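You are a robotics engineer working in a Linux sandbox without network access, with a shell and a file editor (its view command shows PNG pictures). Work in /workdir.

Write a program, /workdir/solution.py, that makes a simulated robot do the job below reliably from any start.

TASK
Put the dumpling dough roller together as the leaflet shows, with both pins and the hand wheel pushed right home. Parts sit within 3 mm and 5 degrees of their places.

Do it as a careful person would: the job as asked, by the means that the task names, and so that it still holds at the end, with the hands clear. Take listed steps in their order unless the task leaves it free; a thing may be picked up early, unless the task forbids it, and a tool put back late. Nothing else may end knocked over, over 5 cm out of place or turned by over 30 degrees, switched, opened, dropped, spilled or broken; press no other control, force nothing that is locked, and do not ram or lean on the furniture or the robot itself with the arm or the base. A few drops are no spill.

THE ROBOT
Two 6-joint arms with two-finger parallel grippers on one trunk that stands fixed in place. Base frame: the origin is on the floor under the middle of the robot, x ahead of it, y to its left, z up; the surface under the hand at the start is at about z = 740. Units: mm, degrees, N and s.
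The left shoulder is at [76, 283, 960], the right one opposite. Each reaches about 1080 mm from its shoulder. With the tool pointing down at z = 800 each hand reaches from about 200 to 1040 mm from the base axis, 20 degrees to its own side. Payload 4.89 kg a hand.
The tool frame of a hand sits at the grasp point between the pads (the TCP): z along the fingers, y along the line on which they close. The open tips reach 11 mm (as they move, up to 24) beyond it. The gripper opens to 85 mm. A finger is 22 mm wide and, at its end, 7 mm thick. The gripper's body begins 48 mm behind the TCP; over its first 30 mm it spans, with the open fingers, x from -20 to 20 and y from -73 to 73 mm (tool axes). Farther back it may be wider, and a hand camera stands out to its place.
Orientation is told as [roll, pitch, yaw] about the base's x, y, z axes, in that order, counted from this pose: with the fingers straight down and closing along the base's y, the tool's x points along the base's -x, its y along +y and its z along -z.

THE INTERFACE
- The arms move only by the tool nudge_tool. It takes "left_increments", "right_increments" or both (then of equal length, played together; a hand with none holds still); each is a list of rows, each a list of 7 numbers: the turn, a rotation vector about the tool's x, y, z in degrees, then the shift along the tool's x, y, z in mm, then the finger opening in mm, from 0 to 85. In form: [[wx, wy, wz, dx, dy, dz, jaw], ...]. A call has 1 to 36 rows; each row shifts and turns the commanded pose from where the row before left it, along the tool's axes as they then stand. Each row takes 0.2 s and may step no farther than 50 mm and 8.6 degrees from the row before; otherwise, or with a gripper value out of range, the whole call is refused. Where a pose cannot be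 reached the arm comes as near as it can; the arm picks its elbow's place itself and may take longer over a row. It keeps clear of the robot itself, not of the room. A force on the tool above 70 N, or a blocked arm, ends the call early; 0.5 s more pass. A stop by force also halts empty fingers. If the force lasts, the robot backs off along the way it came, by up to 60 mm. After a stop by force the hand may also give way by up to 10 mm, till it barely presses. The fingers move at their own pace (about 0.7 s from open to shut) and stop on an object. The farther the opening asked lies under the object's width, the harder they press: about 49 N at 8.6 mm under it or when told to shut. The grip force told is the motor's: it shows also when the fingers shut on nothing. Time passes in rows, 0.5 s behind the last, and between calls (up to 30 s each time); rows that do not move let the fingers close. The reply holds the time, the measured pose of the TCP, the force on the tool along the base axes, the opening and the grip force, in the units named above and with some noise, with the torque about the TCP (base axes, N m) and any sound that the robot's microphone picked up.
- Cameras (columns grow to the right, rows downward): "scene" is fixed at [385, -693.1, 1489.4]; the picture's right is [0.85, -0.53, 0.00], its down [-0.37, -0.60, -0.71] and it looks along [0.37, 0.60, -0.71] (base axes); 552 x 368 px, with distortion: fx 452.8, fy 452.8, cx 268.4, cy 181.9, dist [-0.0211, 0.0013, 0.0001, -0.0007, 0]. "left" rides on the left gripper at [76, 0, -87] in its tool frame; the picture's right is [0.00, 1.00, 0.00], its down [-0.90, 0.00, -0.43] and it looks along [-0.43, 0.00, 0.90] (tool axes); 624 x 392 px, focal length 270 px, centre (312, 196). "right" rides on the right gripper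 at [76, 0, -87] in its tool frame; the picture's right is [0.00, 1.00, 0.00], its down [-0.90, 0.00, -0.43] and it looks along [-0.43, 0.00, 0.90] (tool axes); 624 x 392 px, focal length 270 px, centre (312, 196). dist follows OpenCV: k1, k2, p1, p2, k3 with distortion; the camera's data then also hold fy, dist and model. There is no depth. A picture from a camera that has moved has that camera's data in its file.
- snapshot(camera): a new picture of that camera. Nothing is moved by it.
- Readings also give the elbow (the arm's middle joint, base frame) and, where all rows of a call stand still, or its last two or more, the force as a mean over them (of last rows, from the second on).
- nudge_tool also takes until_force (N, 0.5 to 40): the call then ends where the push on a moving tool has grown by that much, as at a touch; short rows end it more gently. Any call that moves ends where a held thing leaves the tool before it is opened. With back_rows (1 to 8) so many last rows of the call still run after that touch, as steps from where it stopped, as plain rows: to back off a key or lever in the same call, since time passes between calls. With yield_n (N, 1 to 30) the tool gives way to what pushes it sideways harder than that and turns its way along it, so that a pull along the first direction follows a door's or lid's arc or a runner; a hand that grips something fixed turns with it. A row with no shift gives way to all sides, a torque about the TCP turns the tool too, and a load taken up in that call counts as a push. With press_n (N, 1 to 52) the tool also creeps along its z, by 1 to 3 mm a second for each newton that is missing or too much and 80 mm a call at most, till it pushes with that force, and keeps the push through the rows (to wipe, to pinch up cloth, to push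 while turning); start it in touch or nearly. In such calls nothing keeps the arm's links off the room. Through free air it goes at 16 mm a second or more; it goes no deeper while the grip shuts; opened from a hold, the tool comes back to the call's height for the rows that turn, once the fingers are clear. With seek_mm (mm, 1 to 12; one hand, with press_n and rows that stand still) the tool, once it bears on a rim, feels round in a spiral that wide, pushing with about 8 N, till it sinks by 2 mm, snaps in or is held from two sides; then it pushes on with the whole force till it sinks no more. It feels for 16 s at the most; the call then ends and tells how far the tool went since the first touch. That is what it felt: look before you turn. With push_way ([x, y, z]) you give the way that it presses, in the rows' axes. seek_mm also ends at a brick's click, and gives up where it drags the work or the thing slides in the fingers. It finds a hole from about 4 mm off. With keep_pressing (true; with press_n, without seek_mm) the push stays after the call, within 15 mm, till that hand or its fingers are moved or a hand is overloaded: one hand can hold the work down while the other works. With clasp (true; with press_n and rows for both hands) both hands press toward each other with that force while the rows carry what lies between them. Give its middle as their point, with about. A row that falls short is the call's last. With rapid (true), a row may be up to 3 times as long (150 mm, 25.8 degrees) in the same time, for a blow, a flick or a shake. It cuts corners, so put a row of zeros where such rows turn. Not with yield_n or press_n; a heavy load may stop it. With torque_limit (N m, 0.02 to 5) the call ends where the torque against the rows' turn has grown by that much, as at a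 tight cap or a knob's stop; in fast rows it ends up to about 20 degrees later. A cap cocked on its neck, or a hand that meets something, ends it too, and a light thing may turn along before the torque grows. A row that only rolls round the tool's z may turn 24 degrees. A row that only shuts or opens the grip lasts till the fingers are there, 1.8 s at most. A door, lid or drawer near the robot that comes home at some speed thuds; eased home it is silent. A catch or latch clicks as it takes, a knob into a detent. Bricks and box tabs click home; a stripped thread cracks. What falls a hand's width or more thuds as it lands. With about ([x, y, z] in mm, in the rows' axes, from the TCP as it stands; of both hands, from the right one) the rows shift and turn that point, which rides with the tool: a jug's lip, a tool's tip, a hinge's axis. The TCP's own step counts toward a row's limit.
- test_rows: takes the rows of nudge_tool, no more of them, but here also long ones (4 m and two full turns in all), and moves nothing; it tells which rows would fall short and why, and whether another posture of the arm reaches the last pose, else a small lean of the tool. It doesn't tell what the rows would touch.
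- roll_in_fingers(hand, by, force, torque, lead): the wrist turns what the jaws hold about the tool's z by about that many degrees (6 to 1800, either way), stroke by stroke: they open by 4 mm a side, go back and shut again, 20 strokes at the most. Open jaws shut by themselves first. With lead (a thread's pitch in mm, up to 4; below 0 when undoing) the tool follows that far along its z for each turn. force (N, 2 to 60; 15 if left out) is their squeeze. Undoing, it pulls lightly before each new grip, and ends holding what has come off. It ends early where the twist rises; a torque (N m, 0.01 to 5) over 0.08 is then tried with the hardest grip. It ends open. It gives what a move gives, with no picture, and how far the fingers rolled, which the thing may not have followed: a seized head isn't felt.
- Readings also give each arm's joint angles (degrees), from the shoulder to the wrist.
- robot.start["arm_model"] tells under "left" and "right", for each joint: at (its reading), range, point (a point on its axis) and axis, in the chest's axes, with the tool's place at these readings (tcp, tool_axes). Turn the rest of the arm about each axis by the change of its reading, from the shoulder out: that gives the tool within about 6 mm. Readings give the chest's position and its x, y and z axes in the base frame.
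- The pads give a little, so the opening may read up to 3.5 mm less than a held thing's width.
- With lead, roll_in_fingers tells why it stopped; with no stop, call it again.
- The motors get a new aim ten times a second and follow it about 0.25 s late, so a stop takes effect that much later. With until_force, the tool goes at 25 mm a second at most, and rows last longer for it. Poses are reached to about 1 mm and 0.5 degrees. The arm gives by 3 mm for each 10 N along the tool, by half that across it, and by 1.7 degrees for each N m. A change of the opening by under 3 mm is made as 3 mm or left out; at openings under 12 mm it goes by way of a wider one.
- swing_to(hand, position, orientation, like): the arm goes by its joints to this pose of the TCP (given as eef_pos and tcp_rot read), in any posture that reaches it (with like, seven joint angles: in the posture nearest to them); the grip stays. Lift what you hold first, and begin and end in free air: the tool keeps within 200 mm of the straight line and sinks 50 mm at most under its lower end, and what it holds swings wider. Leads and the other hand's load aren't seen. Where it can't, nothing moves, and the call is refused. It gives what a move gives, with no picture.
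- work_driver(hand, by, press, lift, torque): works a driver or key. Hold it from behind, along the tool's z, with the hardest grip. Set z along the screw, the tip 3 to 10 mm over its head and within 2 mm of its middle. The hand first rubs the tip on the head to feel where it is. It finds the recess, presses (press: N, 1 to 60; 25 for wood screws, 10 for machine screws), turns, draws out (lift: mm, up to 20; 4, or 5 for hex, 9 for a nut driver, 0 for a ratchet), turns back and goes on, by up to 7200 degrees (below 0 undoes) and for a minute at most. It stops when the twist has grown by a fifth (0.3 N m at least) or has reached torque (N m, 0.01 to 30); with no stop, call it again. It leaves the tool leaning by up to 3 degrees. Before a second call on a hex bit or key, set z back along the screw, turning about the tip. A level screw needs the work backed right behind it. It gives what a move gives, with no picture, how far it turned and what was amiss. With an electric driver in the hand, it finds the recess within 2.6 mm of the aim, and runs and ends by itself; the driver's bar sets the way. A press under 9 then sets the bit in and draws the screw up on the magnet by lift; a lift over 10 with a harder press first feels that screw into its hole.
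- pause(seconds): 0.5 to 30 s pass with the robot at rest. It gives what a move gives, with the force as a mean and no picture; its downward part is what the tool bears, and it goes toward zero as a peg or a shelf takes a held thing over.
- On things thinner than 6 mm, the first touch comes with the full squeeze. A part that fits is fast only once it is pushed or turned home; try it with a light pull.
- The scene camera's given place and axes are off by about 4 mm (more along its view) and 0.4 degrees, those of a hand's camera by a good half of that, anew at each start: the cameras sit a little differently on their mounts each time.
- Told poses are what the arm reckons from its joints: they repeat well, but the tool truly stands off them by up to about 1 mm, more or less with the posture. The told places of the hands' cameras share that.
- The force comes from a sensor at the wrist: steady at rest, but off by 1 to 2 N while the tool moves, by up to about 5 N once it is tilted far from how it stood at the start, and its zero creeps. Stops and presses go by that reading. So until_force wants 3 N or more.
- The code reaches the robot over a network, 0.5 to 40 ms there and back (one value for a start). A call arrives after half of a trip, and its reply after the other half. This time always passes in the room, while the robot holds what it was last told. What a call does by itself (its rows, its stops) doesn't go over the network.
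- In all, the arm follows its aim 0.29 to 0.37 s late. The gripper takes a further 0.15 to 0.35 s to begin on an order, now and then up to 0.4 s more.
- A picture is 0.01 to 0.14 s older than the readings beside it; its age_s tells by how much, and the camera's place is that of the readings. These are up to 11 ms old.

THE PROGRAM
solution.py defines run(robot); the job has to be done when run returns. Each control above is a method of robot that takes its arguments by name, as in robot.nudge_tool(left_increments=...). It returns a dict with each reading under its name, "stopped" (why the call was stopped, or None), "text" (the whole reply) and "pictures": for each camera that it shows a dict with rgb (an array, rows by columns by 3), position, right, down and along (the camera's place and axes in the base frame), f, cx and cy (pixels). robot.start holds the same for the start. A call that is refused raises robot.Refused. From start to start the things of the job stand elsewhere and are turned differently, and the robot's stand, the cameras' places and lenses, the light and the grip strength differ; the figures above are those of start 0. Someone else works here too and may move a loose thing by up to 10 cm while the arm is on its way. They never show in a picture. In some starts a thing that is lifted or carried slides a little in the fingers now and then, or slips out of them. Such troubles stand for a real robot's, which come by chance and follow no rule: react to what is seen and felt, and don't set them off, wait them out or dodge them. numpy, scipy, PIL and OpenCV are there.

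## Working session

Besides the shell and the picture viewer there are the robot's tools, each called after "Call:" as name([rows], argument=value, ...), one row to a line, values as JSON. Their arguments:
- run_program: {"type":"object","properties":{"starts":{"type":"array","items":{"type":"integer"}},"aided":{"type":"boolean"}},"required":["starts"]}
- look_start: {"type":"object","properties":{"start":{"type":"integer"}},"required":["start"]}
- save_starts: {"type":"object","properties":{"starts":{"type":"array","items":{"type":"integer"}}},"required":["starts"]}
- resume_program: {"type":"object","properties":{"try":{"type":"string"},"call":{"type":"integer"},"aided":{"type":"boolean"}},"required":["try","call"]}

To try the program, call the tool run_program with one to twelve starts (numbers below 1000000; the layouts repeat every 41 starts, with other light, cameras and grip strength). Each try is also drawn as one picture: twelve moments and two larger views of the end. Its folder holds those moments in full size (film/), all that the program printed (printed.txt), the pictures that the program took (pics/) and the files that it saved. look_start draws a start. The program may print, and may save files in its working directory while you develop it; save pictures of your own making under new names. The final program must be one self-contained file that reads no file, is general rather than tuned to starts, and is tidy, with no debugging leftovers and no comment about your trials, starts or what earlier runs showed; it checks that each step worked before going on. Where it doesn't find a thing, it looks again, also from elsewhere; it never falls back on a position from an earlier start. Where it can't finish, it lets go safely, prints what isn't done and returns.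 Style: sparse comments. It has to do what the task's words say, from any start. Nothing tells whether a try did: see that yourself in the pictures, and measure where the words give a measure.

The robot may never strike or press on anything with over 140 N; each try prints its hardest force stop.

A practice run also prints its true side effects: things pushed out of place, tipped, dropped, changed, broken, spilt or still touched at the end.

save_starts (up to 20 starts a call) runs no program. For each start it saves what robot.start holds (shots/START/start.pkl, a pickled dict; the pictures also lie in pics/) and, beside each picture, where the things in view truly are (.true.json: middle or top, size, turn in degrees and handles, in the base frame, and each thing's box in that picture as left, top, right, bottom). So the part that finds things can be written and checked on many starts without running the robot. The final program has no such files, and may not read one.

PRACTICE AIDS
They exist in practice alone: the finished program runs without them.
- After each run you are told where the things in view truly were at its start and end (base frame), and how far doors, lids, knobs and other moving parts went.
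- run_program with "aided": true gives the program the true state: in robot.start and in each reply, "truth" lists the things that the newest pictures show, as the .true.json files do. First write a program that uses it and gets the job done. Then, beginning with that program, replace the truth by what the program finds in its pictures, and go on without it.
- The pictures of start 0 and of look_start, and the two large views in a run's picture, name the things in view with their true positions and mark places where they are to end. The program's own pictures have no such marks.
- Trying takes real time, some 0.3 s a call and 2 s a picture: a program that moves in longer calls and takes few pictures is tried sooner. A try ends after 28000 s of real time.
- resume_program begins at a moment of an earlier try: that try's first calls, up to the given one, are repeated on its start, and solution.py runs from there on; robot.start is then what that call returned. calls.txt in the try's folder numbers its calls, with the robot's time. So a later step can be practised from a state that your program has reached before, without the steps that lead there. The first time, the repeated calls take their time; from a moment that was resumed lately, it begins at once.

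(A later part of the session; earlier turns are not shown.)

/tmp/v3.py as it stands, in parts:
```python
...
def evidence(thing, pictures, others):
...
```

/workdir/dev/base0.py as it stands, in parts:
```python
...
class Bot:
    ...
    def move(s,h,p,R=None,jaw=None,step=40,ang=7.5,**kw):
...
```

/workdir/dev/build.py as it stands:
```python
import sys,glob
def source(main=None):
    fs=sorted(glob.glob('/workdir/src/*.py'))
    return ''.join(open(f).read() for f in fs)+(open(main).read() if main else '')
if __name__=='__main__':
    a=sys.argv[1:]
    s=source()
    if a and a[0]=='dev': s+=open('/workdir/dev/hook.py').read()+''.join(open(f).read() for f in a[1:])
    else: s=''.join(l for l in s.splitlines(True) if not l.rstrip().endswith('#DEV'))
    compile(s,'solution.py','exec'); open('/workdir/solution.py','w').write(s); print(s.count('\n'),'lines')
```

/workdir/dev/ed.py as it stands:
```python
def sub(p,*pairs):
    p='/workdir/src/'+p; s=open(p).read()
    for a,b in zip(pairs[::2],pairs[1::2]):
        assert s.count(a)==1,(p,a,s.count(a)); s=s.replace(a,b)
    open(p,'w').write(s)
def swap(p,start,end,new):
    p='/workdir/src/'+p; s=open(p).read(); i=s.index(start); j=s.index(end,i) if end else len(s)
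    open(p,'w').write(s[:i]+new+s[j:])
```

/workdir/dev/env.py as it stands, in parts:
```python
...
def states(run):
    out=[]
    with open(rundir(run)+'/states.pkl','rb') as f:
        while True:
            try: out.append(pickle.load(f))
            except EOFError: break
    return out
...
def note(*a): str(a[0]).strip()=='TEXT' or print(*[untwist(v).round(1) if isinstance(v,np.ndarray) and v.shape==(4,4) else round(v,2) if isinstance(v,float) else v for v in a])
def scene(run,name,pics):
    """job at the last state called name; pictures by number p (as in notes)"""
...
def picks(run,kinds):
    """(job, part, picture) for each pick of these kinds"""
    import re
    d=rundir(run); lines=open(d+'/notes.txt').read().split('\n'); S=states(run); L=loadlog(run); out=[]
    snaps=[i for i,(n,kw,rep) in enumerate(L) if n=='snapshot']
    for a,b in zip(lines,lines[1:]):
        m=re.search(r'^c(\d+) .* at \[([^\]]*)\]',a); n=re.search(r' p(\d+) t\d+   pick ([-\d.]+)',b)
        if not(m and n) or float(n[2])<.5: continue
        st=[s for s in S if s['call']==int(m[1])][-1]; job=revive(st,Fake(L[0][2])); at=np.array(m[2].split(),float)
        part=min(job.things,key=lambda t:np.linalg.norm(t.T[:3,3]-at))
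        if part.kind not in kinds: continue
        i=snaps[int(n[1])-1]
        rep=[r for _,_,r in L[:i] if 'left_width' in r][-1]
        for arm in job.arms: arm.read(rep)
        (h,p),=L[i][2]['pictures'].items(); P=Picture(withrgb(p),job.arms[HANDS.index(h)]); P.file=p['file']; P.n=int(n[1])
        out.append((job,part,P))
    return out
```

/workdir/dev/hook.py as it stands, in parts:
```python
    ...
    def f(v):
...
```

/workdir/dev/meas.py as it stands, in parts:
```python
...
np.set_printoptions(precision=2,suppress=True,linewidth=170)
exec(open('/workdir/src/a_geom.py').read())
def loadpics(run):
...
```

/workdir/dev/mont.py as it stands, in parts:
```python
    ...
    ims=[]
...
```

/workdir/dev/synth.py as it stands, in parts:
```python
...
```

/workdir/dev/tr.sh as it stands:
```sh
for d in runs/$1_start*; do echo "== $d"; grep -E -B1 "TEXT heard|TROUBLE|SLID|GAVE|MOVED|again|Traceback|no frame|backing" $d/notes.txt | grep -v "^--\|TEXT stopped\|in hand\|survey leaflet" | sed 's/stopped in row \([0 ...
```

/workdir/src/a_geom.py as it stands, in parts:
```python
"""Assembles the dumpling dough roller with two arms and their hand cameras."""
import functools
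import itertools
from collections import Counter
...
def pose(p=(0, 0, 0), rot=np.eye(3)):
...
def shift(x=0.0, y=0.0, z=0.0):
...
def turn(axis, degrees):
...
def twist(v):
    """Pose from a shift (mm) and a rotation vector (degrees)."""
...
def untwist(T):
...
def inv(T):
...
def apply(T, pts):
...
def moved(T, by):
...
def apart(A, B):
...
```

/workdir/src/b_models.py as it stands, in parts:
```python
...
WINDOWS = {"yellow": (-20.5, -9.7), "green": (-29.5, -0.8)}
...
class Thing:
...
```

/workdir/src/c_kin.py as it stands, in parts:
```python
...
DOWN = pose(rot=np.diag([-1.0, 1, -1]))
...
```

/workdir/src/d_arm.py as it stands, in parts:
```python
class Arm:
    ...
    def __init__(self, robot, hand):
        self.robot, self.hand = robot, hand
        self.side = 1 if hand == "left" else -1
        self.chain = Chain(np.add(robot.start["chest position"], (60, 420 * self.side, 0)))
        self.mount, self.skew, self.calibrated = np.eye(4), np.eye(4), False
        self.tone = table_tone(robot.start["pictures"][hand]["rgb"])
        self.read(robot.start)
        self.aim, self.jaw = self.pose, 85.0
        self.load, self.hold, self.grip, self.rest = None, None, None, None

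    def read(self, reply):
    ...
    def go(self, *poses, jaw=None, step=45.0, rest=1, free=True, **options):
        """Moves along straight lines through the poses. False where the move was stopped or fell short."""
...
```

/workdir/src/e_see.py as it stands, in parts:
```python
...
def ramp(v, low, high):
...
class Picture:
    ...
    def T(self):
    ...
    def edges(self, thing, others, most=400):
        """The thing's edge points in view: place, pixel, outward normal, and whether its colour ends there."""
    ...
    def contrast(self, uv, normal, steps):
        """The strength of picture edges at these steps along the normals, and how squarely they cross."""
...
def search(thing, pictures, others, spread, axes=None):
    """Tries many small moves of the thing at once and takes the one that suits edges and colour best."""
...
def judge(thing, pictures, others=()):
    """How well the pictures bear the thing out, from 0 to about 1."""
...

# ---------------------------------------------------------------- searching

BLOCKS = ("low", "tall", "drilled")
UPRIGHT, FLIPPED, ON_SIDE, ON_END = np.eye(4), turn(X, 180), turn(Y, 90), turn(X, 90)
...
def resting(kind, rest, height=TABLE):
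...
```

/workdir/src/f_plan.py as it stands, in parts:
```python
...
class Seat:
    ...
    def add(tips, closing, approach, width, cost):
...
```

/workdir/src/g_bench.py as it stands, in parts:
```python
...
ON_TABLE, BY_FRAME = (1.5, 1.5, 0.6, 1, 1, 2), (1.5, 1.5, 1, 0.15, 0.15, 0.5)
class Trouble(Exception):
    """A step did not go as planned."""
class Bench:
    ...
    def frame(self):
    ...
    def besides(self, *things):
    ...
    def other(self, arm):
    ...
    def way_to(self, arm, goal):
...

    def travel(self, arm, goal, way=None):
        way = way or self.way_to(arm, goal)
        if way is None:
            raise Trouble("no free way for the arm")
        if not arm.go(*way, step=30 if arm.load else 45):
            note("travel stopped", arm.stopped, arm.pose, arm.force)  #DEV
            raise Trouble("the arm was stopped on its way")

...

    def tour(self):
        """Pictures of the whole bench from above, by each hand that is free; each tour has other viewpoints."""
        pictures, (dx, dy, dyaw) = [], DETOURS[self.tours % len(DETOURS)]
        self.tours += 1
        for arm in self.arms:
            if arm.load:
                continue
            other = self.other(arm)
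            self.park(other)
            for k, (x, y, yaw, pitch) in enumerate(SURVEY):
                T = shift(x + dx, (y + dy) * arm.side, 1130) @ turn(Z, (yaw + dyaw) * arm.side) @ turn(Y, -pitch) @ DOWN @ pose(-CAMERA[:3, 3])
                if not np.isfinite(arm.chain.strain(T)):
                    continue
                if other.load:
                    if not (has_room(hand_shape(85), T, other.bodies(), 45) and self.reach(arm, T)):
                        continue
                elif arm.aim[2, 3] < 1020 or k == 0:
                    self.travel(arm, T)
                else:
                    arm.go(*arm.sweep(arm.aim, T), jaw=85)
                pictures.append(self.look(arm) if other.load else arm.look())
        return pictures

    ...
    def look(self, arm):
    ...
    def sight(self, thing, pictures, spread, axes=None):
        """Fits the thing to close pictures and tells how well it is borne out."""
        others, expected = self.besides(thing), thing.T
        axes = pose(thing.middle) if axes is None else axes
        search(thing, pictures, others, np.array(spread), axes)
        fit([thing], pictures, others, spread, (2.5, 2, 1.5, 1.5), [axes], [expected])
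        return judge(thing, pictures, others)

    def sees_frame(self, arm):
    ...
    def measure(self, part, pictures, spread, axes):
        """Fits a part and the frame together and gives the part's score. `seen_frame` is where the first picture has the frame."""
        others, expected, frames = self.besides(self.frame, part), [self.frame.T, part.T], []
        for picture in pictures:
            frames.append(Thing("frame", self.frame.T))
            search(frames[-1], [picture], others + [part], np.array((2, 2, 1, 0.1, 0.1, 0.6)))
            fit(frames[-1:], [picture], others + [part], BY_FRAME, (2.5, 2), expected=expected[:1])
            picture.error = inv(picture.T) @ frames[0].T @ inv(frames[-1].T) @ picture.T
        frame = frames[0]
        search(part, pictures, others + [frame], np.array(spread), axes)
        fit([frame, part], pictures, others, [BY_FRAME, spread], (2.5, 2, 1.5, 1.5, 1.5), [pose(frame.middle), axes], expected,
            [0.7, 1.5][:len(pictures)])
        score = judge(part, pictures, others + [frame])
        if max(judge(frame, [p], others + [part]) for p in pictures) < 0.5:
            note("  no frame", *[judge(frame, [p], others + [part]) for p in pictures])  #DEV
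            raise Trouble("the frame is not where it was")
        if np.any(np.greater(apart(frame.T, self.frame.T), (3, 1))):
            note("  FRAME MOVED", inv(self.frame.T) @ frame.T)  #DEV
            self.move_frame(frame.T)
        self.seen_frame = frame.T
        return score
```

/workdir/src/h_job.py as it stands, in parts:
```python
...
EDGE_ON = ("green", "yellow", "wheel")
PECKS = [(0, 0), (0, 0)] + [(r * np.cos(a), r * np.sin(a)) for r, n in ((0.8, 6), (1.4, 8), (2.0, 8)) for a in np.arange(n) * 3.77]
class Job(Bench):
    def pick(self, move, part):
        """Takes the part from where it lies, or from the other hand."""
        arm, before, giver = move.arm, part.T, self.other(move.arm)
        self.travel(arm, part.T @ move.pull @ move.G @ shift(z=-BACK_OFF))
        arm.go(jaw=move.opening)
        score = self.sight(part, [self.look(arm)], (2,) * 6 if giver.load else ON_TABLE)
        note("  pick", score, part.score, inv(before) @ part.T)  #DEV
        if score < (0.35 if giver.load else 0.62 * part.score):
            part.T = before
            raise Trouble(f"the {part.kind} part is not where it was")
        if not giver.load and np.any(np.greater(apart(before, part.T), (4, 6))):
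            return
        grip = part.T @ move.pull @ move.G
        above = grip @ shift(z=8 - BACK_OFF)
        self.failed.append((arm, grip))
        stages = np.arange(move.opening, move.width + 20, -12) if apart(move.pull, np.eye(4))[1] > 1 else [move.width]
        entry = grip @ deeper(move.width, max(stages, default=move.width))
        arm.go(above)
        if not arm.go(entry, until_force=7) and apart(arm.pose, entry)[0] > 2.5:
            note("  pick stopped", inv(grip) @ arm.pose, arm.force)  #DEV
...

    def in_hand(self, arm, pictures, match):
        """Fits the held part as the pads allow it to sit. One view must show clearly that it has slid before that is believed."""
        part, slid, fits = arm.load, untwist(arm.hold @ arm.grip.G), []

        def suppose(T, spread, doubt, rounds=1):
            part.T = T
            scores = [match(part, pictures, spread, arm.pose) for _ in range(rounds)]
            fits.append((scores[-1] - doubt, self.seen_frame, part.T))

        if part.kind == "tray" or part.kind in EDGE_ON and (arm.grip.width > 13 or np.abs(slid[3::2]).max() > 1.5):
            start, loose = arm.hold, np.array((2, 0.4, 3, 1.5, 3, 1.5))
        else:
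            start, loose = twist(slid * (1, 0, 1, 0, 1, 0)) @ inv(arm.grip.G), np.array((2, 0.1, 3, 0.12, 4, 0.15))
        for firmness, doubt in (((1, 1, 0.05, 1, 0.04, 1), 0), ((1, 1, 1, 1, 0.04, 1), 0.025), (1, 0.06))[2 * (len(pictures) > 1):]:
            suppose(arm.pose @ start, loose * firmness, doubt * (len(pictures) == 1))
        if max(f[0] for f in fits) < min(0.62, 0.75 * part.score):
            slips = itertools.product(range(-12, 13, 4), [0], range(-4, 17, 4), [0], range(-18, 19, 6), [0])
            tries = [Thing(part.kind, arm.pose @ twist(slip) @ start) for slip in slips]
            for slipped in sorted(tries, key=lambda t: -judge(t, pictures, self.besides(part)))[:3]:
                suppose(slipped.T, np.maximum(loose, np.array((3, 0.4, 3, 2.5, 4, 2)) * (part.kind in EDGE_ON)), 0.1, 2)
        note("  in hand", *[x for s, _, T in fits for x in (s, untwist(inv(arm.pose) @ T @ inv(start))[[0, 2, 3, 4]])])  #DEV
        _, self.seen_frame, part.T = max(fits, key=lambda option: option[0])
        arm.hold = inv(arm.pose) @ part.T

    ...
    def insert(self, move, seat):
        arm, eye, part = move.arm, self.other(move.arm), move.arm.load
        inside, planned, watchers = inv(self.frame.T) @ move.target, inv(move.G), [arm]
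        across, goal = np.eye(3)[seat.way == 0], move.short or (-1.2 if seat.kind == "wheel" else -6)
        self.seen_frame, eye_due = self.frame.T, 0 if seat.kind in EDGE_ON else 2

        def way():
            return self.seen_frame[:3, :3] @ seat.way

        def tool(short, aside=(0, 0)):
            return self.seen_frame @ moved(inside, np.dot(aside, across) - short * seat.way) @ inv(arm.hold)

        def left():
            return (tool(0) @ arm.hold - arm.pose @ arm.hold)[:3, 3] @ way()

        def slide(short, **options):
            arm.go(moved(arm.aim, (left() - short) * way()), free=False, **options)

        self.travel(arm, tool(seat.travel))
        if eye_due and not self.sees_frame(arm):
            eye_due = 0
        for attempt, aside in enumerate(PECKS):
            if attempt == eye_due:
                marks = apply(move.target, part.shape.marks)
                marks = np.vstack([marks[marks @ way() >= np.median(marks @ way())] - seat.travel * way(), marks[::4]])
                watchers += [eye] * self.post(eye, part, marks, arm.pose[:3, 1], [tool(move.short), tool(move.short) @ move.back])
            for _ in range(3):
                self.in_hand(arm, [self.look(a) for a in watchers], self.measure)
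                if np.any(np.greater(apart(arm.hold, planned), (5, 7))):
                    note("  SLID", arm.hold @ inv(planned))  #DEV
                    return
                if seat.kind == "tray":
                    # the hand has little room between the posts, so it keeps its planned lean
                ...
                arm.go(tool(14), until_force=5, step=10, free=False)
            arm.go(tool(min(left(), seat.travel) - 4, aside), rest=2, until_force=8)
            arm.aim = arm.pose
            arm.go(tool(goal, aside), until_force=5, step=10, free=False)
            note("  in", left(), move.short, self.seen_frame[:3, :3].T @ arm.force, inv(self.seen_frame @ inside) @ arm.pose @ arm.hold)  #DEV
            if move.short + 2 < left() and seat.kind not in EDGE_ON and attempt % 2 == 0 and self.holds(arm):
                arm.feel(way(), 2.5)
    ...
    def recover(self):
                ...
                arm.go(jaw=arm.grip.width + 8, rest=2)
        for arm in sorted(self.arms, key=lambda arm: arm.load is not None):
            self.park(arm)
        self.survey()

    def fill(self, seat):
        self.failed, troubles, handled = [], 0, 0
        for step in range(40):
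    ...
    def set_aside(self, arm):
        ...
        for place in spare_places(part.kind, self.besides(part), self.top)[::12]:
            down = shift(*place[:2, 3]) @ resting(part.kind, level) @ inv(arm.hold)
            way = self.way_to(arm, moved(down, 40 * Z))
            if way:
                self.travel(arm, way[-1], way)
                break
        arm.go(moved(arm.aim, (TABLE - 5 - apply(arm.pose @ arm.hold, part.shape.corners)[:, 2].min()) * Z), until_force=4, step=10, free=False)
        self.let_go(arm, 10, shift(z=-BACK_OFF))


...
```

```bash
cd /workdir && cat > /tmp/e1.py <<'E'
exec(open('/workdir/dev/ed.py').read())
sub('e_see.py','''# ---------------------------------------------------------------- searching
''','''def evidence(thing, picture, others):
    """The number of the thing's edge points that the picture shows, less those that it lacks."""
    seen = picture.edges(thing, others, 4000)
    if seen is None:
        return 0
    strength, square = picture.contrast(seen[1], seen[2], np.linspace(-1, 1, 5))
    return (2 * (ramp(strength, 3, 12) * square).max(1) - 1).sum()


def align(thing, pictures, others, spread, axes):
    """Searches round a thing's pose, and round the wheel for its handle; gives the pose that is then to be expected."""
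    expected = thing.T
    search(thing, pictures, others, np.array(spread), axes)
    if thing.kind == "wheel":
        roll = max(range(-45, 46, 3), key=lambda a: judge(Thing("wheel", thing.T @ turn(X, a)), pictures, others) - 0.001 * abs(a))
        thing.T, expected = thing.T @ turn(X, roll), expected @ turn(X, roll)
    return expected


# ---------------------------------------------------------------- searching
''')
sub('g_bench.py','''        others, expected = self.besides(thing), thing.T
        axes = pose(thing.middle) if axes is None else axes
        search(thing, pictures, others, np.array(spread), axes)
''','''        others, axes = self.besides(thing), pose(thing.middle) if axes is None else axes
        expected = align(thing, pictures, others, spread, axes)
''','''        others, expected, frames = self.besides(self.frame, part), [self.frame.T, part.T], []
''','''        others, frames = self.besides(self.frame, part), []
''','''BY_FRAME, (2.5, 2), expected=expected[:1])''','''BY_FRAME, (2.5, 2), expected=[self.frame.T])''',
'''        search(part, pictures, others + [frame], np.array(spread), axes)
''','''        expected = [self.frame.T, align(part, pictures, others + [frame], spread, axes)]
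''')
sub('h_job.py','''        score = self.sight(part, [self.look(arm)], (2,) * 6 if giver.load else ON_TABLE)
''','''        picture, others = self.look(arm), self.besides(part)
        score = self.sight(part, [picture], (2,) * 6 if giver.load else ON_TABLE)
''','''        if not giver.load and np.any(np.greater(apart(before, part.T), (4, 6))):
''','''        overturned = Thing(part.kind, part.T @ FLIPPED)
        if part.kind in ("low", "drilled", "tray") and evidence(overturned, picture, others) > evidence(part, picture, others) + 15:
            part.T = overturned.T
            note("  OVERTURNED")  #DEV
        if not giver.load and np.any(np.greater(apart(before, part.T), (4, 6))):
''','''    def in_hand(self, arm, pictures, match):''','''    def in_hand(self, arm, pictures, match, knocked=False):''',
'''        if max(f[0] for f in fits) < min(0.62, 0.75 * part.score):
            slips = itertools.product(range(-12, 13, 4), [0], range(-4, 17, 4), [0], range(-18, 19, 6), [0])
            tries = [Thing(part.kind, arm.pose @ twist(slip) @ start) for slip in slips]
''','''        if knocked or max(f[0] for f in fits) < min(0.62, 0.75 * part.score):
            widest = 18 if part.kind in EDGE_ON else 42
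            slips = itertools.product(range(-12, 13, 4), [0], range(10, 31, 4), [0], range(-widest, widest + 1, 6), [0])
            tries = [Thing(part.kind, arm.pose @ twist(slip) @ shift(z=-14) @ start) for slip in slips]
''')
E
python3 /tmp/e1.py; cat > /tmp/v4.py <<'E'
exec(open('/workdir/dev/env.py').read())
S=states('026_start28'); print([(i,s['call']) for i,s in enumerate(S) if 440<s['call']<620])
si=[i for i,s in enumerate(S) if s['call']==461][0]
for pp in ([130],[131],[132],[133],[134],[136,137],[138],[140,141],[146]):
    job,P=scene('026_start28',si,pp)
    arm=[a for a in job.arms if a.load][0]; arm.pose=P[0].tool; t=time.time()
    job.in_hand(arm,P,job.measure,True); print(pp,untwist(arm.hold@arm.grip.G).round(1),round(time.time()-t,1))
E
python3 /tmp/v4.py
```

```text
[(20, 451), (21, 461), (22, 470), (23, 490), (24, 518), (25, 522), (26, 540), (27, 544), (28, 562), (29, 609)]
  in hand 0.81 [-0.08  0.01 -0.    0.01] 0.75 [-1.71  3.49  0.01 -0.01] 0.71 [-1.28  3.32  0.01 -1.19] 0.68 [-1.64  3.83  0.02 -1.14] 0.63 [-0.8   3.5   0.01 -3.54] 0.68 [-1.93  4.15  0.02 -1.06]
[130] [-0.1 -0.   0.  -0.   0.   0. ] 2.9
  in hand 0.68 [ 5.79  0.02 -0.    0.  ] 0.59 [ 4.05  2.8  -0.    0.01] 0.46 [ 4.81 -0.94  0.01  7.95] 0.68 [ 19.72  -5.7    0.   -24.19] 0.69 [ 19.82  -5.24   0.   -24.7 ] 0.68 [-10.71   1.26  -0.05  30.92]
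[131] [ 19.8  -0.   -5.2   0.  -24.7  -0. ] 3.0
  in hand 0.69 [5.78 0.02 0.   0.  ] 0.61 [ 4.35  2.27 -0.    0.01] 0.49 [4.29 1.06 0.   3.82] 0.68 [ 19.8   -5.92  -0.   -24.26] 0.68 [-10.79   1.07  -0.05  30.9 ] 0.68 [ 19.83  -5.97  -0.   -24.24]
[132] [5.8 0.  0.  0.  0.  0. ] 3.0
  in hand 0.67 [5.98 0.01 0.   0.01] 0.63 [ 6.09  0.14 -0.    0.01] 0.52 [4.49 1.22 0.   3.22] 0.71 [ 19.86  -3.93   0.   -25.76] 0.66 [ 19.51  -7.     0.   -22.6 ] 0.67 [-11.85   1.91  -0.06  33.09]
[133] [ 19.9  -0.   -3.9   0.  -25.8  -0. ] 2.9
  in hand 0.69 [ 5.54  0.02 -0.    0.  ] 0.47 [ 1.93 -4.44  0.    0.01] 0.39 [ 1.53 -5.9   0.    6.21] 0.73 [ 20.99  -1.88  -0.   -29.28] 0.67 [-12.19   2.07  -0.01  33.91] 0.74 [ 20.94  -1.57  -0.   -29.33]
[134] [ 20.9   0.   -1.6  -0.  -29.3   0. ] 2.9
  in hand 0.5 [ 3.36  1.46 -0.01  2.21] 0.65 [-10.53   0.72  -0.03  31.86] 0.65 [-10.36   0.65  -0.02  31.77] 0.65 [-10.38   0.67  -0.02  31.75]
[136, 137] [-10.4   0.    0.7  -0.   31.8  -0. ] 5.5
  in hand 0.7 [5.55 0.02 0.   0.  ] 0.48 [ 2.06 -4.61  0.    0.01] 0.4 [ 0.47 -3.77 -0.    3.63] 0.74 [ 20.9   -1.95   0.   -29.09] 0.67 [-10.95   1.25  -0.    31.41] 0.74 [ 20.89  -1.66   0.   -29.18]
[138] [ 20.9   0.   -1.7   0.  -29.2   0. ] 2.9
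  in hand 0.39 [ 3.97 -2.64 -0.   12.56] 0.57 [-10.51   1.08  -0.04  31.35] 0.57 [-10.25   0.83  -0.02  31.32] 0.57 [-10.28   0.98  -0.02  31.32]
[140, 141] [-10.5   0.    1.1  -0.   31.4   0. ] 5.6
  in hand 0.69 [ 5.54  0.02 -0.   -0.  ] 0.48 [ 1.42 -3.8   0.    0.01] 0.42 [ 0.42 -3.55 -0.    3.06] 0.68 [ 19.97  -6.43   0.01 -23.91] 0.67 [-10.8    1.12  -0.02  31.42] 0.67 [ 19.98  -6.55   0.01 -23.8 ]
[146] [ 5.5  0.   0.  -0.  -0.   0. ] 3.3
```

```bash
cd /workdir && cat > /tmp/e1.py <<'E'
exec(open('/workdir/dev/ed.py').read())
sub('a_geom.py','import functools\n','import contextlib\nimport functools\n')
sub('d_arm.py','''        self.load, self.hold, self.grip, self.rest = None, None, None, None
''','''        self.load, self.hold, self.grip, self.rest, self.trail = None, None, None, None, None
''')
swap('g_bench.py','    def travel(self','    def tour(self','''    def follow(self, arm, way):
        arm.trail = [arm.aim, *way], self.other(arm).pose
        return arm.go(*way, step=30 if arm.load else 45)

    def reach(self, arm, goal):
        """Sends the arm to the goal if it can get there."""
        way = self.way_to(arm, goal)
        return way is not None and self.follow(arm, way)

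    def travel(self, arm, goal, way=None):
        way = way or self.way_to(arm, goal)
        if way is None:
            raise Trouble("no free way for the arm")
        if not self.follow(arm, way):
            note("travel stopped", arm.stopped, arm.pose, arm.force)  #DEV
            raise Trouble("the arm was stopped on its way")

    def retrace(self, arm):
        """Goes back the way that the arm came, if neither arm has left its place since."""
        way, rival = arm.trail
        return apart(arm.aim, way[-1])[0] < 20 and apart(self.other(arm).pose, rival)[0] < 40 and self.follow(arm, way[-2::-1])

    def park(self, arm, alone=False):
        """Takes the arm out of the way. A part that it holds is kept low over the place that it came from."""
        home = arm.rest if arm.load else shift(450, 520 * arm.side, 1060) @ DOWN
        for attempt in range(6):
            if apart(arm.aim, home)[0] < 20:
                return
            way = self.way_to(arm, home)
            if way:
                return self.travel(arm, home, way)
            note("  backing out", arm.hand)  #DEV
            if attempt == 1 and not alone:
                self.park(self.other(arm), True)
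            elif attempt or not (arm.trail and self.retrace(arm)):
                arm.go(moved(arm.aim, 30 * (Z if arm.load or attempt > 3 else -arm.aim[:3, 2])), until_force=10, step=10)
        self.travel(arm, home)

''')
sub('h_job.py','''        self.seen_frame, eye_due = self.frame.T, 0 if seat.kind in EDGE_ON else 2
''','''        self.seen_frame = self.frame.T
''','''        self.travel(arm, tool(seat.travel))
        if eye_due and not self.sees_frame(arm):
            eye_due = 0
''','''        def peck(start, aside, **options):
            arm.go(tool(start, aside), rest=2, until_force=8)
            arm.aim = arm.pose
            arm.go(tool(goal, aside), free=False, **options)
            note("  in", left(), move.short, self.seen_frame[:3, :3].T @ arm.force, inv(self.seen_frame @ inside) @ arm.pose @ arm.hold)  #DEV

        self.travel(arm, tool(seat.travel))
        eye_due = int(seat.kind not in EDGE_ON and self.sees_frame(arm))
''','''self.in_hand(arm, [self.look(a) for a in watchers], self.measure)''','''self.in_hand(arm, [self.look(a) for a in watchers], self.measure, attempt > 0 and seat.kind not in WINDOWS)''',
'''            arm.go(tool(min(left(), seat.travel) - 4, aside), rest=2, until_force=8)
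            arm.aim = arm.pose
            arm.go(tool(goal, aside), until_force=5, step=10, free=False)
            note("  in", left(), move.short, self.seen_frame[:3, :3].T @ arm.force, inv(self.seen_frame @ inside) @ arm.pose @ arm.hold)  #DEV
''','''                for near in PECKS[1:16] if left() < 16 else ():
                    peck(7, near, until_force=3.5, step=1)
                    if not 1.3 < left() < 5:
                        break
            else:
                peck(min(left(), seat.travel) - 4, aside, until_force=5, step=10)
''','''        for arm in self.arms:
            if arm.load:
                self.set_aside(arm)
            self.park(arm)
''','''        for arm in sorted(self.arms, key=lambda arm: arm.load is not None):
            if arm.load:
                self.set_aside(arm)
            with contextlib.suppress(Trouble):
                self.park(arm)
''','''            down = shift(*place[:2, 3]) @ resting(part.kind, level) @ inv(arm.hold)
            way = self.way_to(arm, moved(down, 40 * Z))
            if way:
                self.travel(arm, way[-1], way)
                break
''','''            if self.reach(arm, shift(*place[:2, 3], 40) @ resting(part.kind, level) @ inv(arm.hold)):
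                break
''')
E
python3 /tmp/e1.py; cat dev/dry.py; cat dev/resume.py
```

```text
"""python3 dev/dry.py [-v] layouts...: the job without physics or pictures"""
exec(open('/workdir/dev/env.py').read()); exec(open('/workdir/dev/synth.py').read())
V='-v' in sys.argv; LOG=[]
_note=note
def note(*a):
    if V: _note(*a)
    if str(a[0]).strip() in('TROUBLE','GAVE UP'): LOG.append(f'{CUR[0]}: {a[1]}')

    if a[0]=='awkward' and a[1].max()>7: LOG.append(str(a[1].round()))
    if a[0]=='  options': LOG.append(' '.join(str(np.round(x)) for x in a[1:]))
    if a[0]=='  push' and 'hand' not in CUR[0]: LOG.append(f'push {CUR[0]}')
    if len(a)>4 and str(a[4])=='short' and not a[0].startswith(' ') and (a[1]>4): LOG.append(f'{CUR[0]} {a[1]:.1f} {a[2]}')
CUR=['']; CH=['']
def keep(job,name): CUR[0]=name.replace(' block','').replace(' on the','').replace(' side','')
START=Fake(loadlog('012_start0')[0][2]).start
def layout(s):
    fs=sorted(glob.glob('/workdir/dev/worlds/%d.pkl'%s))
    if fs:
        th,top=pickle.load(open(fs[0],'rb')); return [Thing(*t) for t in th],top
    T=synth(s); F=T[0]; B=[t for t in T if 'board' in t.kind]
    lb=[t for t in B if t.kind=='left board']; rb=[t for t in B if t.kind=='right board']
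    if not lb: lb=[Thing('left board',moved(rb[0].T,(0,590,0)))]; T+=lb
    if not rb: T.append(Thing('right board',moved(lb[0].T,(0,-590,0))))
    x,y=lb[0].T[:2,3]-(0,295)
    T.insert(0,Thing('leaflet',shift(x+278,y,TABLE)@turn(Z,-90)))
    return T,np.array([(x-435,y-725),(x+380,y-725),(x+380,y+725),(x-435,y+725)])
class Sim:
    Refused=RuntimeError
    def __init__(s):
        s.start=START; s.stop=None; s.rows=0
    def test_rows(s,**kw): return {'text':''}
    def nudge_tool(s,until_force=None,**kw):
        hand='left' if 'left_increments' in kw else 'right'; arm=s.job.arms[HANDS.index(hand)]; T=arm.pose; w=arm.width; st=None
        for r in kw[hand+'_increments']:
            s.rows+=1
            assert np.linalg.norm(r[:3])<=8.6 and np.linalg.norm(r[3:6])<=50 and 0<=r[6]<=85,r
            T=T@twist(np.roll(r[:6],3)); w=max(r[6],s.width if arm.load or s.picking and (apart(T,s.picking)[0]<3 or s.part is s.job.frame) else 0)
            if until_force and arm.load and s.stop is not None:
                over=((T@arm.hold)[:3,3]-s.stop[0][:3,3])@s.stop[1]
                if over>0: T=moved(T,-over*s.stop[1]); st='force'
            if not np.isfinite(arm.chain.strain(T)): LOG.append(f'{CUR[0]}: out of reach {T[:3,3].round()}'); 
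            for t in s.job.things+s.job.other(arm).bodies():
                if t is arm.load or t is s.part: continue
                d=nearest(hand_shape(w),T,t,0.)
                if arm.load and not until_force and not s.seating: d=min(d,nearest(arm.load.shape,T@arm.hold,t,0.)+2)
                if d<-0.5 and not (until_force and not arm.load): LOG.append(f'{CUR[0]}: HIT {t.kind} {d:.0f}')
            if st: break
        rep={'stopped':st,'text':''}
        rep.update({hand+'_eef_pos':T[:3,3],hand+'_tcp_rot':Rotation.from_matrix((T@inv(DOWN))[:3,:3]).as_euler('xyz',degrees=True),hand+'_wrist_force':np.zeros(3),hand+'_width':w})
        return rep
class Dry(Job):
    def look(s,arm):
        if arm.load: arm.load.T=arm.pose@arm.hold
        return Thing('low',arm.pose@CAMERA)
    def sight(s,thing,*a): return 1.
    true=None
    def measure(s,part,*a):
        if s.true is not None: part.T=s.true
        s.seen_frame=s.frame.T; return 1.
    def survey(s): pass
    def pick(s,move,part):
        R.width=move.width; R.picking=None; R.part=part; R.seating=True
        class P:
            def __bool__(_): return True
        R.picking=Pose(part.T@move.pull@move.G); 
        try: Job.pick(s,move,part)
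        finally: R.picking=None; R.seating=False
    def drag_frame(s,arm,tools):
        R.width=POSTS_WIDTH; R.part=s.frame; R.picking=Pose(tools[0]); LOG.append('drag '+arm.hand)
        try: Job.drag_frame(s,arm,tools)
        finally: R.picking=None
    def pass_on(s,move): R.stop=move.target,-Z; R.part=move.arm.load; Job.pass_on(s,move)
    def insert(s,move,seat): R.stop=move.target,s.frame.T[:3,:3]@seat.way; R.part=move.arm.load; Job.insert(s,move,seat)
    def inspect(s,seat,watchers):
        part=seat.entered
        if seat.way[2]<-.5: part.T=s.frame.T@seat.fitting(inv(s.frame.T)@part.T)
        s.true=part.T
        try: return Job.inspect(s,seat,watchers)
        finally: s.true=None
    def post(s,*a):
        ok=Job.post(s,*a)
        if not ok: LOG.append(f'{CUR[0]}: no eye')
        return ok
class Pose(np.ndarray):
    def __new__(c,a): return np.asarray(a).view(c)
    def __bool__(s): return True
def dry(s,first=0):
    global R,J
    R=Sim(); R.picking=R.part=None; R.seating=False; R.width=0; J=R.job=Dry(R); J.things,J.top=layout(s); LOG.clear(); t0=time.time()
    for t in J.things: t.score=.8
    globals().get('TWEAK',lambda J:0)(J)
    if first==0 or first==14: J.make_room()
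    for k,seat in enumerate(J.seats):
        if first==14: break
        parts=[t for t in J.things if t.kind==seat.kind and not t.built]
        if not parts: LOG.append('unseen '+seat.kind); continue
        try:
            if k>=first: J.fill(seat)
        except Trouble as e: pass
        if not seat.part:
            p=next((a.load for a in J.arms if a.load),parts[0]); p.T=J.frame.T@seat.T; p.built=True
            for a in J.arms:
                a.load=None; a.aim=a.pose=shift(450,520*a.side,1060)@DOWN
    print(s,untwist(J.frame.T)[[0,1,5]].round(),f'{time.time()-t0:.0f}s','; '.join(dict.fromkeys(LOG)),flush=True)
if __name__=='__main__' and sys.argv[0].endswith('dry.py'):
    first=[int(a[2:]) for a in sys.argv[1:] if a.startswith('-f')]
    for s in [int(a) for a in sys.argv[1:] if a.isdigit()]: dry(s,*first)
"""python3 dev/resume.py run state(name|index) [extra.py]: builds a solution that goes on from a kept state"""
exec(open('/workdir/dev/env.py').read())
import base64,subprocess
run,name=sys.argv[1:3]; S=states(run)
st=S[int(name)] if name.lstrip('-').isdigit() else [s for s in S if s['name'].startswith(name)][0]
open('/tmp/resume_main.py','w').write(f'''
_job_init = Job.__init__
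def _init(job, robot):
    import pickle, base64
    st = pickle.loads(base64.b64decode({base64.b64encode(pickle.dumps(st))!r}))
    _calls[0] = st['call']
    robot.start = dict(robot.start, pictures={{h: dict(rgb=np.zeros((240, 8, 3), np.uint8)) for h in HANDS}})
    _job_init(job, robot); job.top = st['top']
    for d in st['things']: t = Thing(d['kind'], d['T']); vars(t).update(d); job.things.append(t)
    for a, d in zip(job.arms, st['arms']): vars(a).update(d); a.load = None if d['load'] is None else job.things[d['load']]; a.grip = d.get('grip') and Move(**{{k: v for k, v in dict(d['grip'], arm=a).items() if k != 'then'}})
    for s, i in zip(job.seats, st['seats']): s.part = None if i is None else job.things[i]
    job.survey = lambda first=[1], s=job.survey: first.pop() if first else s()
Job.__init__ = _init
''')
subprocess.run(['python3','/workdir/dev/build.py','dev','/tmp/resume_main.py']+sys.argv[3:],cwd='/workdir'); print('resume',rundir(run).split('/')[-1],'call',st['call'],st['name'])
```

```bash
cd /workdir && cat > /tmp/v5.py <<'E'
exec(open('/workdir/dev/env.py').read())
import re
for d in sorted(glob.glob('/workdir/runs/0[12]*_start*')):
    if not os.path.exists(d+'/notes.txt') or not os.path.exists(d+'/states.pkl'): continue
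    lines=open(d+'/notes.txt').read().split('\n')
    try: S=states(d.split('/')[-1])
    except Exception: continue
    for i,l in enumerate(lines):
        if 'left the tool' in l and 'travel stopped' in l:
            c=int(l.split()[0][1:]); st=[s for s in S if s['call']<c][-1]
            F=[t for t in st['things'] if t['kind']=='frame'][0]['T']
            p=np.array(re.search(r'\[([^\]]*)\]',l)[1].split(),float)[:3]
            nxt=[x for x in lines[i+1:i+8] if ' at [' in x or 'TROUBLE' in x or 'GAVE' in x][1:2]
            print(d[14:],st['name'][:14],re.search(r'row (\d+)',l)[1],apply(inv(F),p).round(),p.round(),re.sub(r' G \[.*','',nxt[0])[14:] if nxt else '')
E
python3 /tmp/v5.py
```

```text
021_start0 low block on t 12 [-254. -222.  232.] [634. 369. 972.] 
021_start0 pin on the gea 9 [404. -18. 225.] [ 577. -317.  965.] 
021_start0 green plate 20 [ 16.  44. 310.] [ 779.   19. 1050.]  TROUBLE no grip serves for the green plate
022_start1 low block on t 7 [-89. 382. 222.] [527. 414. 962.] low block on the wheel side 3.49 l0 l0 left short 16 at [529.3 413.5 755.1]
022_start11 flour tray 6 [ -32. -409.  194.] [ 539. -384.  934.] flour tray 0.55 r2 r0 right short 0 at [530.2 -380.8 752.7]
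022_start11 drilled block  6 [-163.  116.  230.] [752. 114. 970.]  drilled block on the wheel side 1.11 r4 r0 right short 4 at [757.2 114.0 761.6]
022_start14 pin on the whe 8 [ 319. -125.  217.] [ 658. -328.  957.] pin on the wheel side 2.51 r20 r15 right short 0 at [745.3 -353.3 766.2]
022_start14 hand wheel 24 [ 416. -135.  364.] [ 642. -425. 1104.] 
022_start17 hand wheel 6 [173. -25. 276.] [ 654.   52. 1016.] 
022_start2 pin on the gea 12 [-466.  101.  349.] [ 716. -437. 1090.] GAVE UP the arm was stopped on its way
022_start3 plain roller 36 [-563.   29.  382.] [ 556.  478. 1122.] plain roller 0.00 l1 l0 left short 0 at [559.1 473.1 763.6]
022_start3 pin on the whe 8 [ 218. -292.  218.] [ 566. -368.  958.] pin on the wheel side 1.92 r23 r36 right short 6 at [643.7 -394.2 765.3]
026_start28 drilled block  21 [-122.    4.  262.] [ 660.  138. 1002.]  drilled block on the wheel side 1.93 l28 l30 left short 4 at [716.5 158.6 763.6]
026_start37 drilled block  11 [-160. -124.  235.] [721. 111. 975.] drilled block on the wheel side 1.10 r0 r0 right short 4 at [707.6 128.1 761.5]
026_start43 pin on the whe 7 [-329.  228.  219.] [ 588. -301.  959.] pin on the wheel side 1.50 r20 r42 right short 0 at [608.0 -541.6 750.1]
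```

```bash
cd /workdir
cat > dev/drop.py <<'E'
import sys
kinds=sys.argv[1].split(','); seed=int(sys.argv[2]) if len(sys.argv)>2 else 0; lo,hi=(map(float,sys.argv[3].split(',')) if len(sys.argv)>3 else (0.15,1))
open('/tmp/drop_main.py','w').write(f'''
_dropped, _insert, _rng = set(), Job.insert, []
def _dropping(job, move, seat):
    arm = move.arm
    if not _rng: _rng.append(np.random.default_rng({seed} + int(abs(job.frame.T[0, 3]) / 3)))
    if seat.kind not in {kinds} or seat.name in _dropped: return _insert(job, move, seat)
    _dropped.add(seat.name)
    way = job.way_to(arm, moved(move.target, -seat.travel * job.frame.T[:3, :3] @ seat.way) @ inv(arm.hold))
    if way is None: return _insert(job, move, seat)
    f = _rng[0].uniform({lo}, {hi})
    job.follow(arm, way[:max(1, int(len(way) * f + 0.5))])
    arm.go(jaw=arm.grip.width + 12, rest=3); arm.go(jaw=0, rest=4)
    note("DROPPED", seat.name, f, inv(job.frame.T) @ arm.pose @ arm.hold, (arm.pose @ arm.hold)[:3, 3])
    raise Trouble("dropped for practice")
Job.insert = _dropping
''')
E
python3 dev/dry.py 4 14 2>&1 | tail -3; python3 dev/drop.py green,yellow 0 0.15,0.6 && python3 dev/resume.py 026_start18 green /tmp/drop_main.py
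```

```text
    seen = picture.edges(thing, others, 4000)
           ^^^^^^^^^^^^^
AttributeError: 'Thing' object has no attribute 'edges'
2048 lines
resume 026_start18 call 265 green plate
```

```bash
cd /workdir && sed -i "s/^CUR=\[''\]; CH=\[''\]/CUR=['']; CH=['']; evidence=lambda *a: 0/" dev/dry.py && (python3 dev/dry.py 4 14 > /tmp/dry.txt 2>&1 &) ; echo ok
```

```text
ok
```

Call:
resume_program(try="026_start18", call=265, aided=true)

```text
start 18: the program ran to its end; ended at 1190 s after 394 calls; force stops 0; side effects: none; picture: runs/027_start18/film.png
truly, at the start (base frame, mm): dough roller frame middle [742.0, 90.0, 813.0], turned 95.0 degrees; low bearing block middle [577.0, 415.0, 755.0], turned -90.0 degrees; tall bearing block middle [577.0, 340.0, 769.0], turned -90.0 degrees; drilled bearing block middle [541.0, 263.0, 760.0], turned -79.0 degrees; locking pin middle [477.0, -315.0, 749.0], turned 166.0 degrees; low bearing block middle [655.0, 306.0, 755.0], turned 93.0 degrees; tall bearing block middle [641.0, 505.0, 753.0], turned -69.0 degrees; drilled bearing block middle [806.0, -37.0, 755.0], turned -129.0 degrees; locking pin middle [598.0, -338.0, 767.0], turned -90.0 degrees; square-ended roller shaft middle [730.0, 339.0, 776.0], turned -90.0 degrees; plain roller shaft middle [810.0, 354.0, 776.0], turned -90.0 degrees; red hand wheel middle [780.0, -314.0, 806.0], turned -90.0 degrees; flour tray middle [507.0, -205.0, 756.0], turned 9.0 degrees; yellow guard plate middle [695.0, -175.0, 806.0], turned -90.0 degrees; green outlet plate middle [785.0, -175.0, 806.0], turned -90.0 degrees; grey parts board middle [695.0, 340.0, 758.0], turned -90.0 degrees
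truly, at the end (base frame, mm): dough roller frame middle [741.0, 90.0, 813.0], turned 95.0 degrees; drilled bearing block middle [737.0, 146.0, 871.0], turned -86.0 degrees; locking pin middle [756.0, 35.0, 874.0], turned 95.0 degrees; tall bearing block middle [737.0, 146.0, 834.0], turned 95.0 degrees; drilled bearing block middle [746.0, 34.0, 871.0], turned -85.0 degrees; locking pin middle [747.0, 147.0, 874.0], turned 95.0 degrees; square-ended roller shaft middle [741.0, 99.0, 812.0], turned 95.0 degrees; plain roller shaft middle [742.0, 85.0, 856.0], turned 95.0 degrees; red hand wheel middle [780.0, -314.0, 806.0], turned -90.0 degrees; flour tray middle [742.0, 90.0, 760.0], turned 94.0 degrees; yellow guard plate middle [670.0, -100.0, 758.0], turned 37.0 degrees; green outlet plate middle [711.0, 88.0, 849.0], turned 95.0 degrees; grey parts board middle [695.0, 340.0, 758.0], turned -90.0 degrees
Stopped: no grip serves for the yellow plate.
Not in place: yellow plate, hand wheel.
```

```bash
cd /workdir && cat /tmp/dry.txt; cut -c1-210 runs/027_start18/notes.txt | grep -v "survey leaf"
```

```text
4 [799. -35. -88.] 75s 
14 [799. -16. -93.] 103s low wheel 16.0 l7 l30 l30 l60 l30 l60; low wheel: HIT tall -3; low wheel: HIT tall -2; low wheel: HIT tall -1; low wheel: no free way for the arm; tall wheel 7.3 l44 l45 r0 r0
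c265 p0 t0 awkward [0.0 0.0 2.5]
c265 p0 t0 green plate 0.00 r0 r0 right short 0 at [785.0 -176.2 806.3] G [0.0 0.0 60.6 0.0 180.0 0.0]
c271 p1 t564   pick 0.90 0.87 [0.2 -0.1 -0.0 -0.2 -0.5 0.0]
c275 p1 t571   lifted 0.00 [-1.1 -0.1 -0.3]
c275 p1 t571  green plate 0.00 r1 r0 right short 0
c278 p1 t578   TEXT heard: thud
c279 p1 t579 DROPPED green plate 0.49 [-133.4 -11.6 250.2 -0.3 0.2 -92.6] [763.8 -42.8 990.2]
c279 p1 t579 TROUBLE dropped for practice
c318 p17 t647   again yellow 0.92 0.85 15.70 0.55
c318 p17 t647 green plate 11.01 l5 l45 r45 r0 left short None at [646.1 -87.7 747.1] G [0.0 21.1 -44.2 0.0 127.3 -127.3]
c324 p18 t661   pick 0.82 0.91 [0.1 0.3 1.3 0.3 0.0 -0.2]
c328 p18 t668   lifted 0.50 [0.0 0.4 -0.8]
c328 p18 t668  green plate 10.00 l4 l45 r45 r0 left short None
c331 p19 t674   in hand 0.83 [0.3 0.0 -0.1 0.0] 0.81 [0.4 0.0 -0.1 -0.0] 0.77 [0.3 0.0 -0.1 0.1]
c335 p20 t680   pick 0.87 0.91 [0.2 -1.7 0.8 0.1 0.4 -0.2]
c340 p20 t688   lifted 0.00 [-1.0 -0.6 2.6]
c340 p20 t688  green plate 0.00 r45 r0 right short 0
c346 p20 t704   posted [-279.9 75.0 77.6] [-1.0 -0.1 0.0]
c348 p22 t704   in hand 0.74 [0.3 -0.0 -0.1 -0.9]
c350 p22 t707   in 97.58 0 [-0.6 1.4 0.7] [0.0 0.3 97.6 -0.0 -0.1 0.3]
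c353 p24 t708   in hand 0.74 [-0.0 -0.0 -0.0 -0.0]
c355 p24 t710   in 97.55 0 [-0.6 1.2 0.4] [-0.3 -0.8 97.6 -0.2 -0.0 -0.1]
c358 p26 t711   in hand 0.75 [0.2 -0.0 -0.0 -0.0]
c360 p26 t714   in 98.00 0 [-0.7 1.3 0.3] [1.2 0.7 98.0 0.2 0.2 -0.0]
c363 p28 t715   in hand 0.74 [-0.1 -0.0 -0.1 -0.1]
c365 p28 t718   in 97.73 0 [-1.2 1.3 0.7] [-0.7 -0.4 97.7 0.0 -0.2 0.1]
c368 p30 t718   in hand 0.76 [0.1 0.1 -0.1 0.1]
c370 p30 t721   in 97.33 0 [-1.0 0.8 0.5] [-0.1 0.4 97.3 -0.1 -0.1 -0.0]
c373 p32 t722   in hand 0.74 [-0.2 -0.2 -0.1 -0.0]
c375 p32 t725   in 97.94 0 [-0.8 0.7 0.8] [0.7 -0.9 97.9 -0.1 0.4 0.0]
c378 p34 t726   in hand 0.74 [0.2 -0.1 -0.1 -0.1]
c380 p34 t728   in 97.17 0 [-1.0 1.1 -0.0] [-0.9 0.4 97.2 0.1 -0.2 -0.0]
c383 p36 t729   in hand 0.75 [-0.0 0.0 -0.0 -0.0]
c385 p36 t732   in 97.61 0 [-0.8 1.9 1.6] [1.1 0.8 97.6 0.2 0.1 -0.1]
c388 p38 t733   in hand 0.72 [0.2 -0.1 -0.1 -0.3]
c390 p38 t736   in 97.85 0 [-1.1 1.1 1.2] [0.9 -0.4 97.9 -0.1 0.1 -0.2]
c393 p40 t736   in hand 0.74 [-0.2 0.1 -0.1 0.0]
c395 p40 t739   in 97.60 0 [-0.9 1.5 0.8] [-0.5 -0.9 97.6 -0.1 0.2 -0.1]
c398 p42 t740   in hand 0.75 [0.1 -0.3 -0.0 -0.1]
c400 p42 t743   in 97.70 0 [-0.7 1.9 0.4] [-0.1 2.1 97.7 0.2 -0.1 0.5]
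c403 p44 t744   in hand 0.74 [0.4 0.1 -0.0 -0.1]
c405 p44 t746   in 97.61 0 [-0.6 1.4 1.3] [0.2 -1.6 97.6 -0.1 -0.1 -0.1]
c408 p46 t747   in hand 0.75 [-0.5 -0.1 -0.1 0.1]
c410 p46 t754   in 0.57 0 [-0.5 1.1 1.4] [-0.4 0.9 0.6 0.2 -0.1 -0.0]
c412 p46 t757   share 1.00
c414 p48 t757   seated [0.86] [0.3 0.4 -0.1 -0.2 -0.1 -0.2]
c414 p48 t757 yellow plate 0.24 l0 l0 left short 0 at [695.2 -192.1 805.7] G [0.0 0.0 60.6 0.0 180.0 0.0]
c420 p49 t770   pick 0.84 0.92 [-1.4 0.6 -0.0 -0.9 0.8 0.3]
c424 p49 t777   lifted 0.00 [0.4 0.3 -0.6]
c424 p49 t777  yellow plate 0.00 l1 l0 left short 0
c427 p49 t783   TEXT heard: thud
c428 p49 t785 DROPPED yellow plate 0.48 [-129.8 16.8 251.6 -0.5 0.3 -2.5] [735.7 -41.7 991.6]
c428 p49 t785 TROUBLE dropped for practice
c467 p65 t854 TROUBLE no grip serves for the yellow plate
c505 p81 t921 TROUBLE no grip serves for the yellow plate
c543 p97 t987 TROUBLE no grip serves for the yellow plate
c581 p113 t1053 TROUBLE no grip serves for the yellow plate
c619 p129 t1119 TROUBLE no grip serves for the yellow plate
c657 p145 t1185 TROUBLE no grip serves for the yellow plate
c657 p145 t1185 GAVE UP no grip serves for the yellow plate
```

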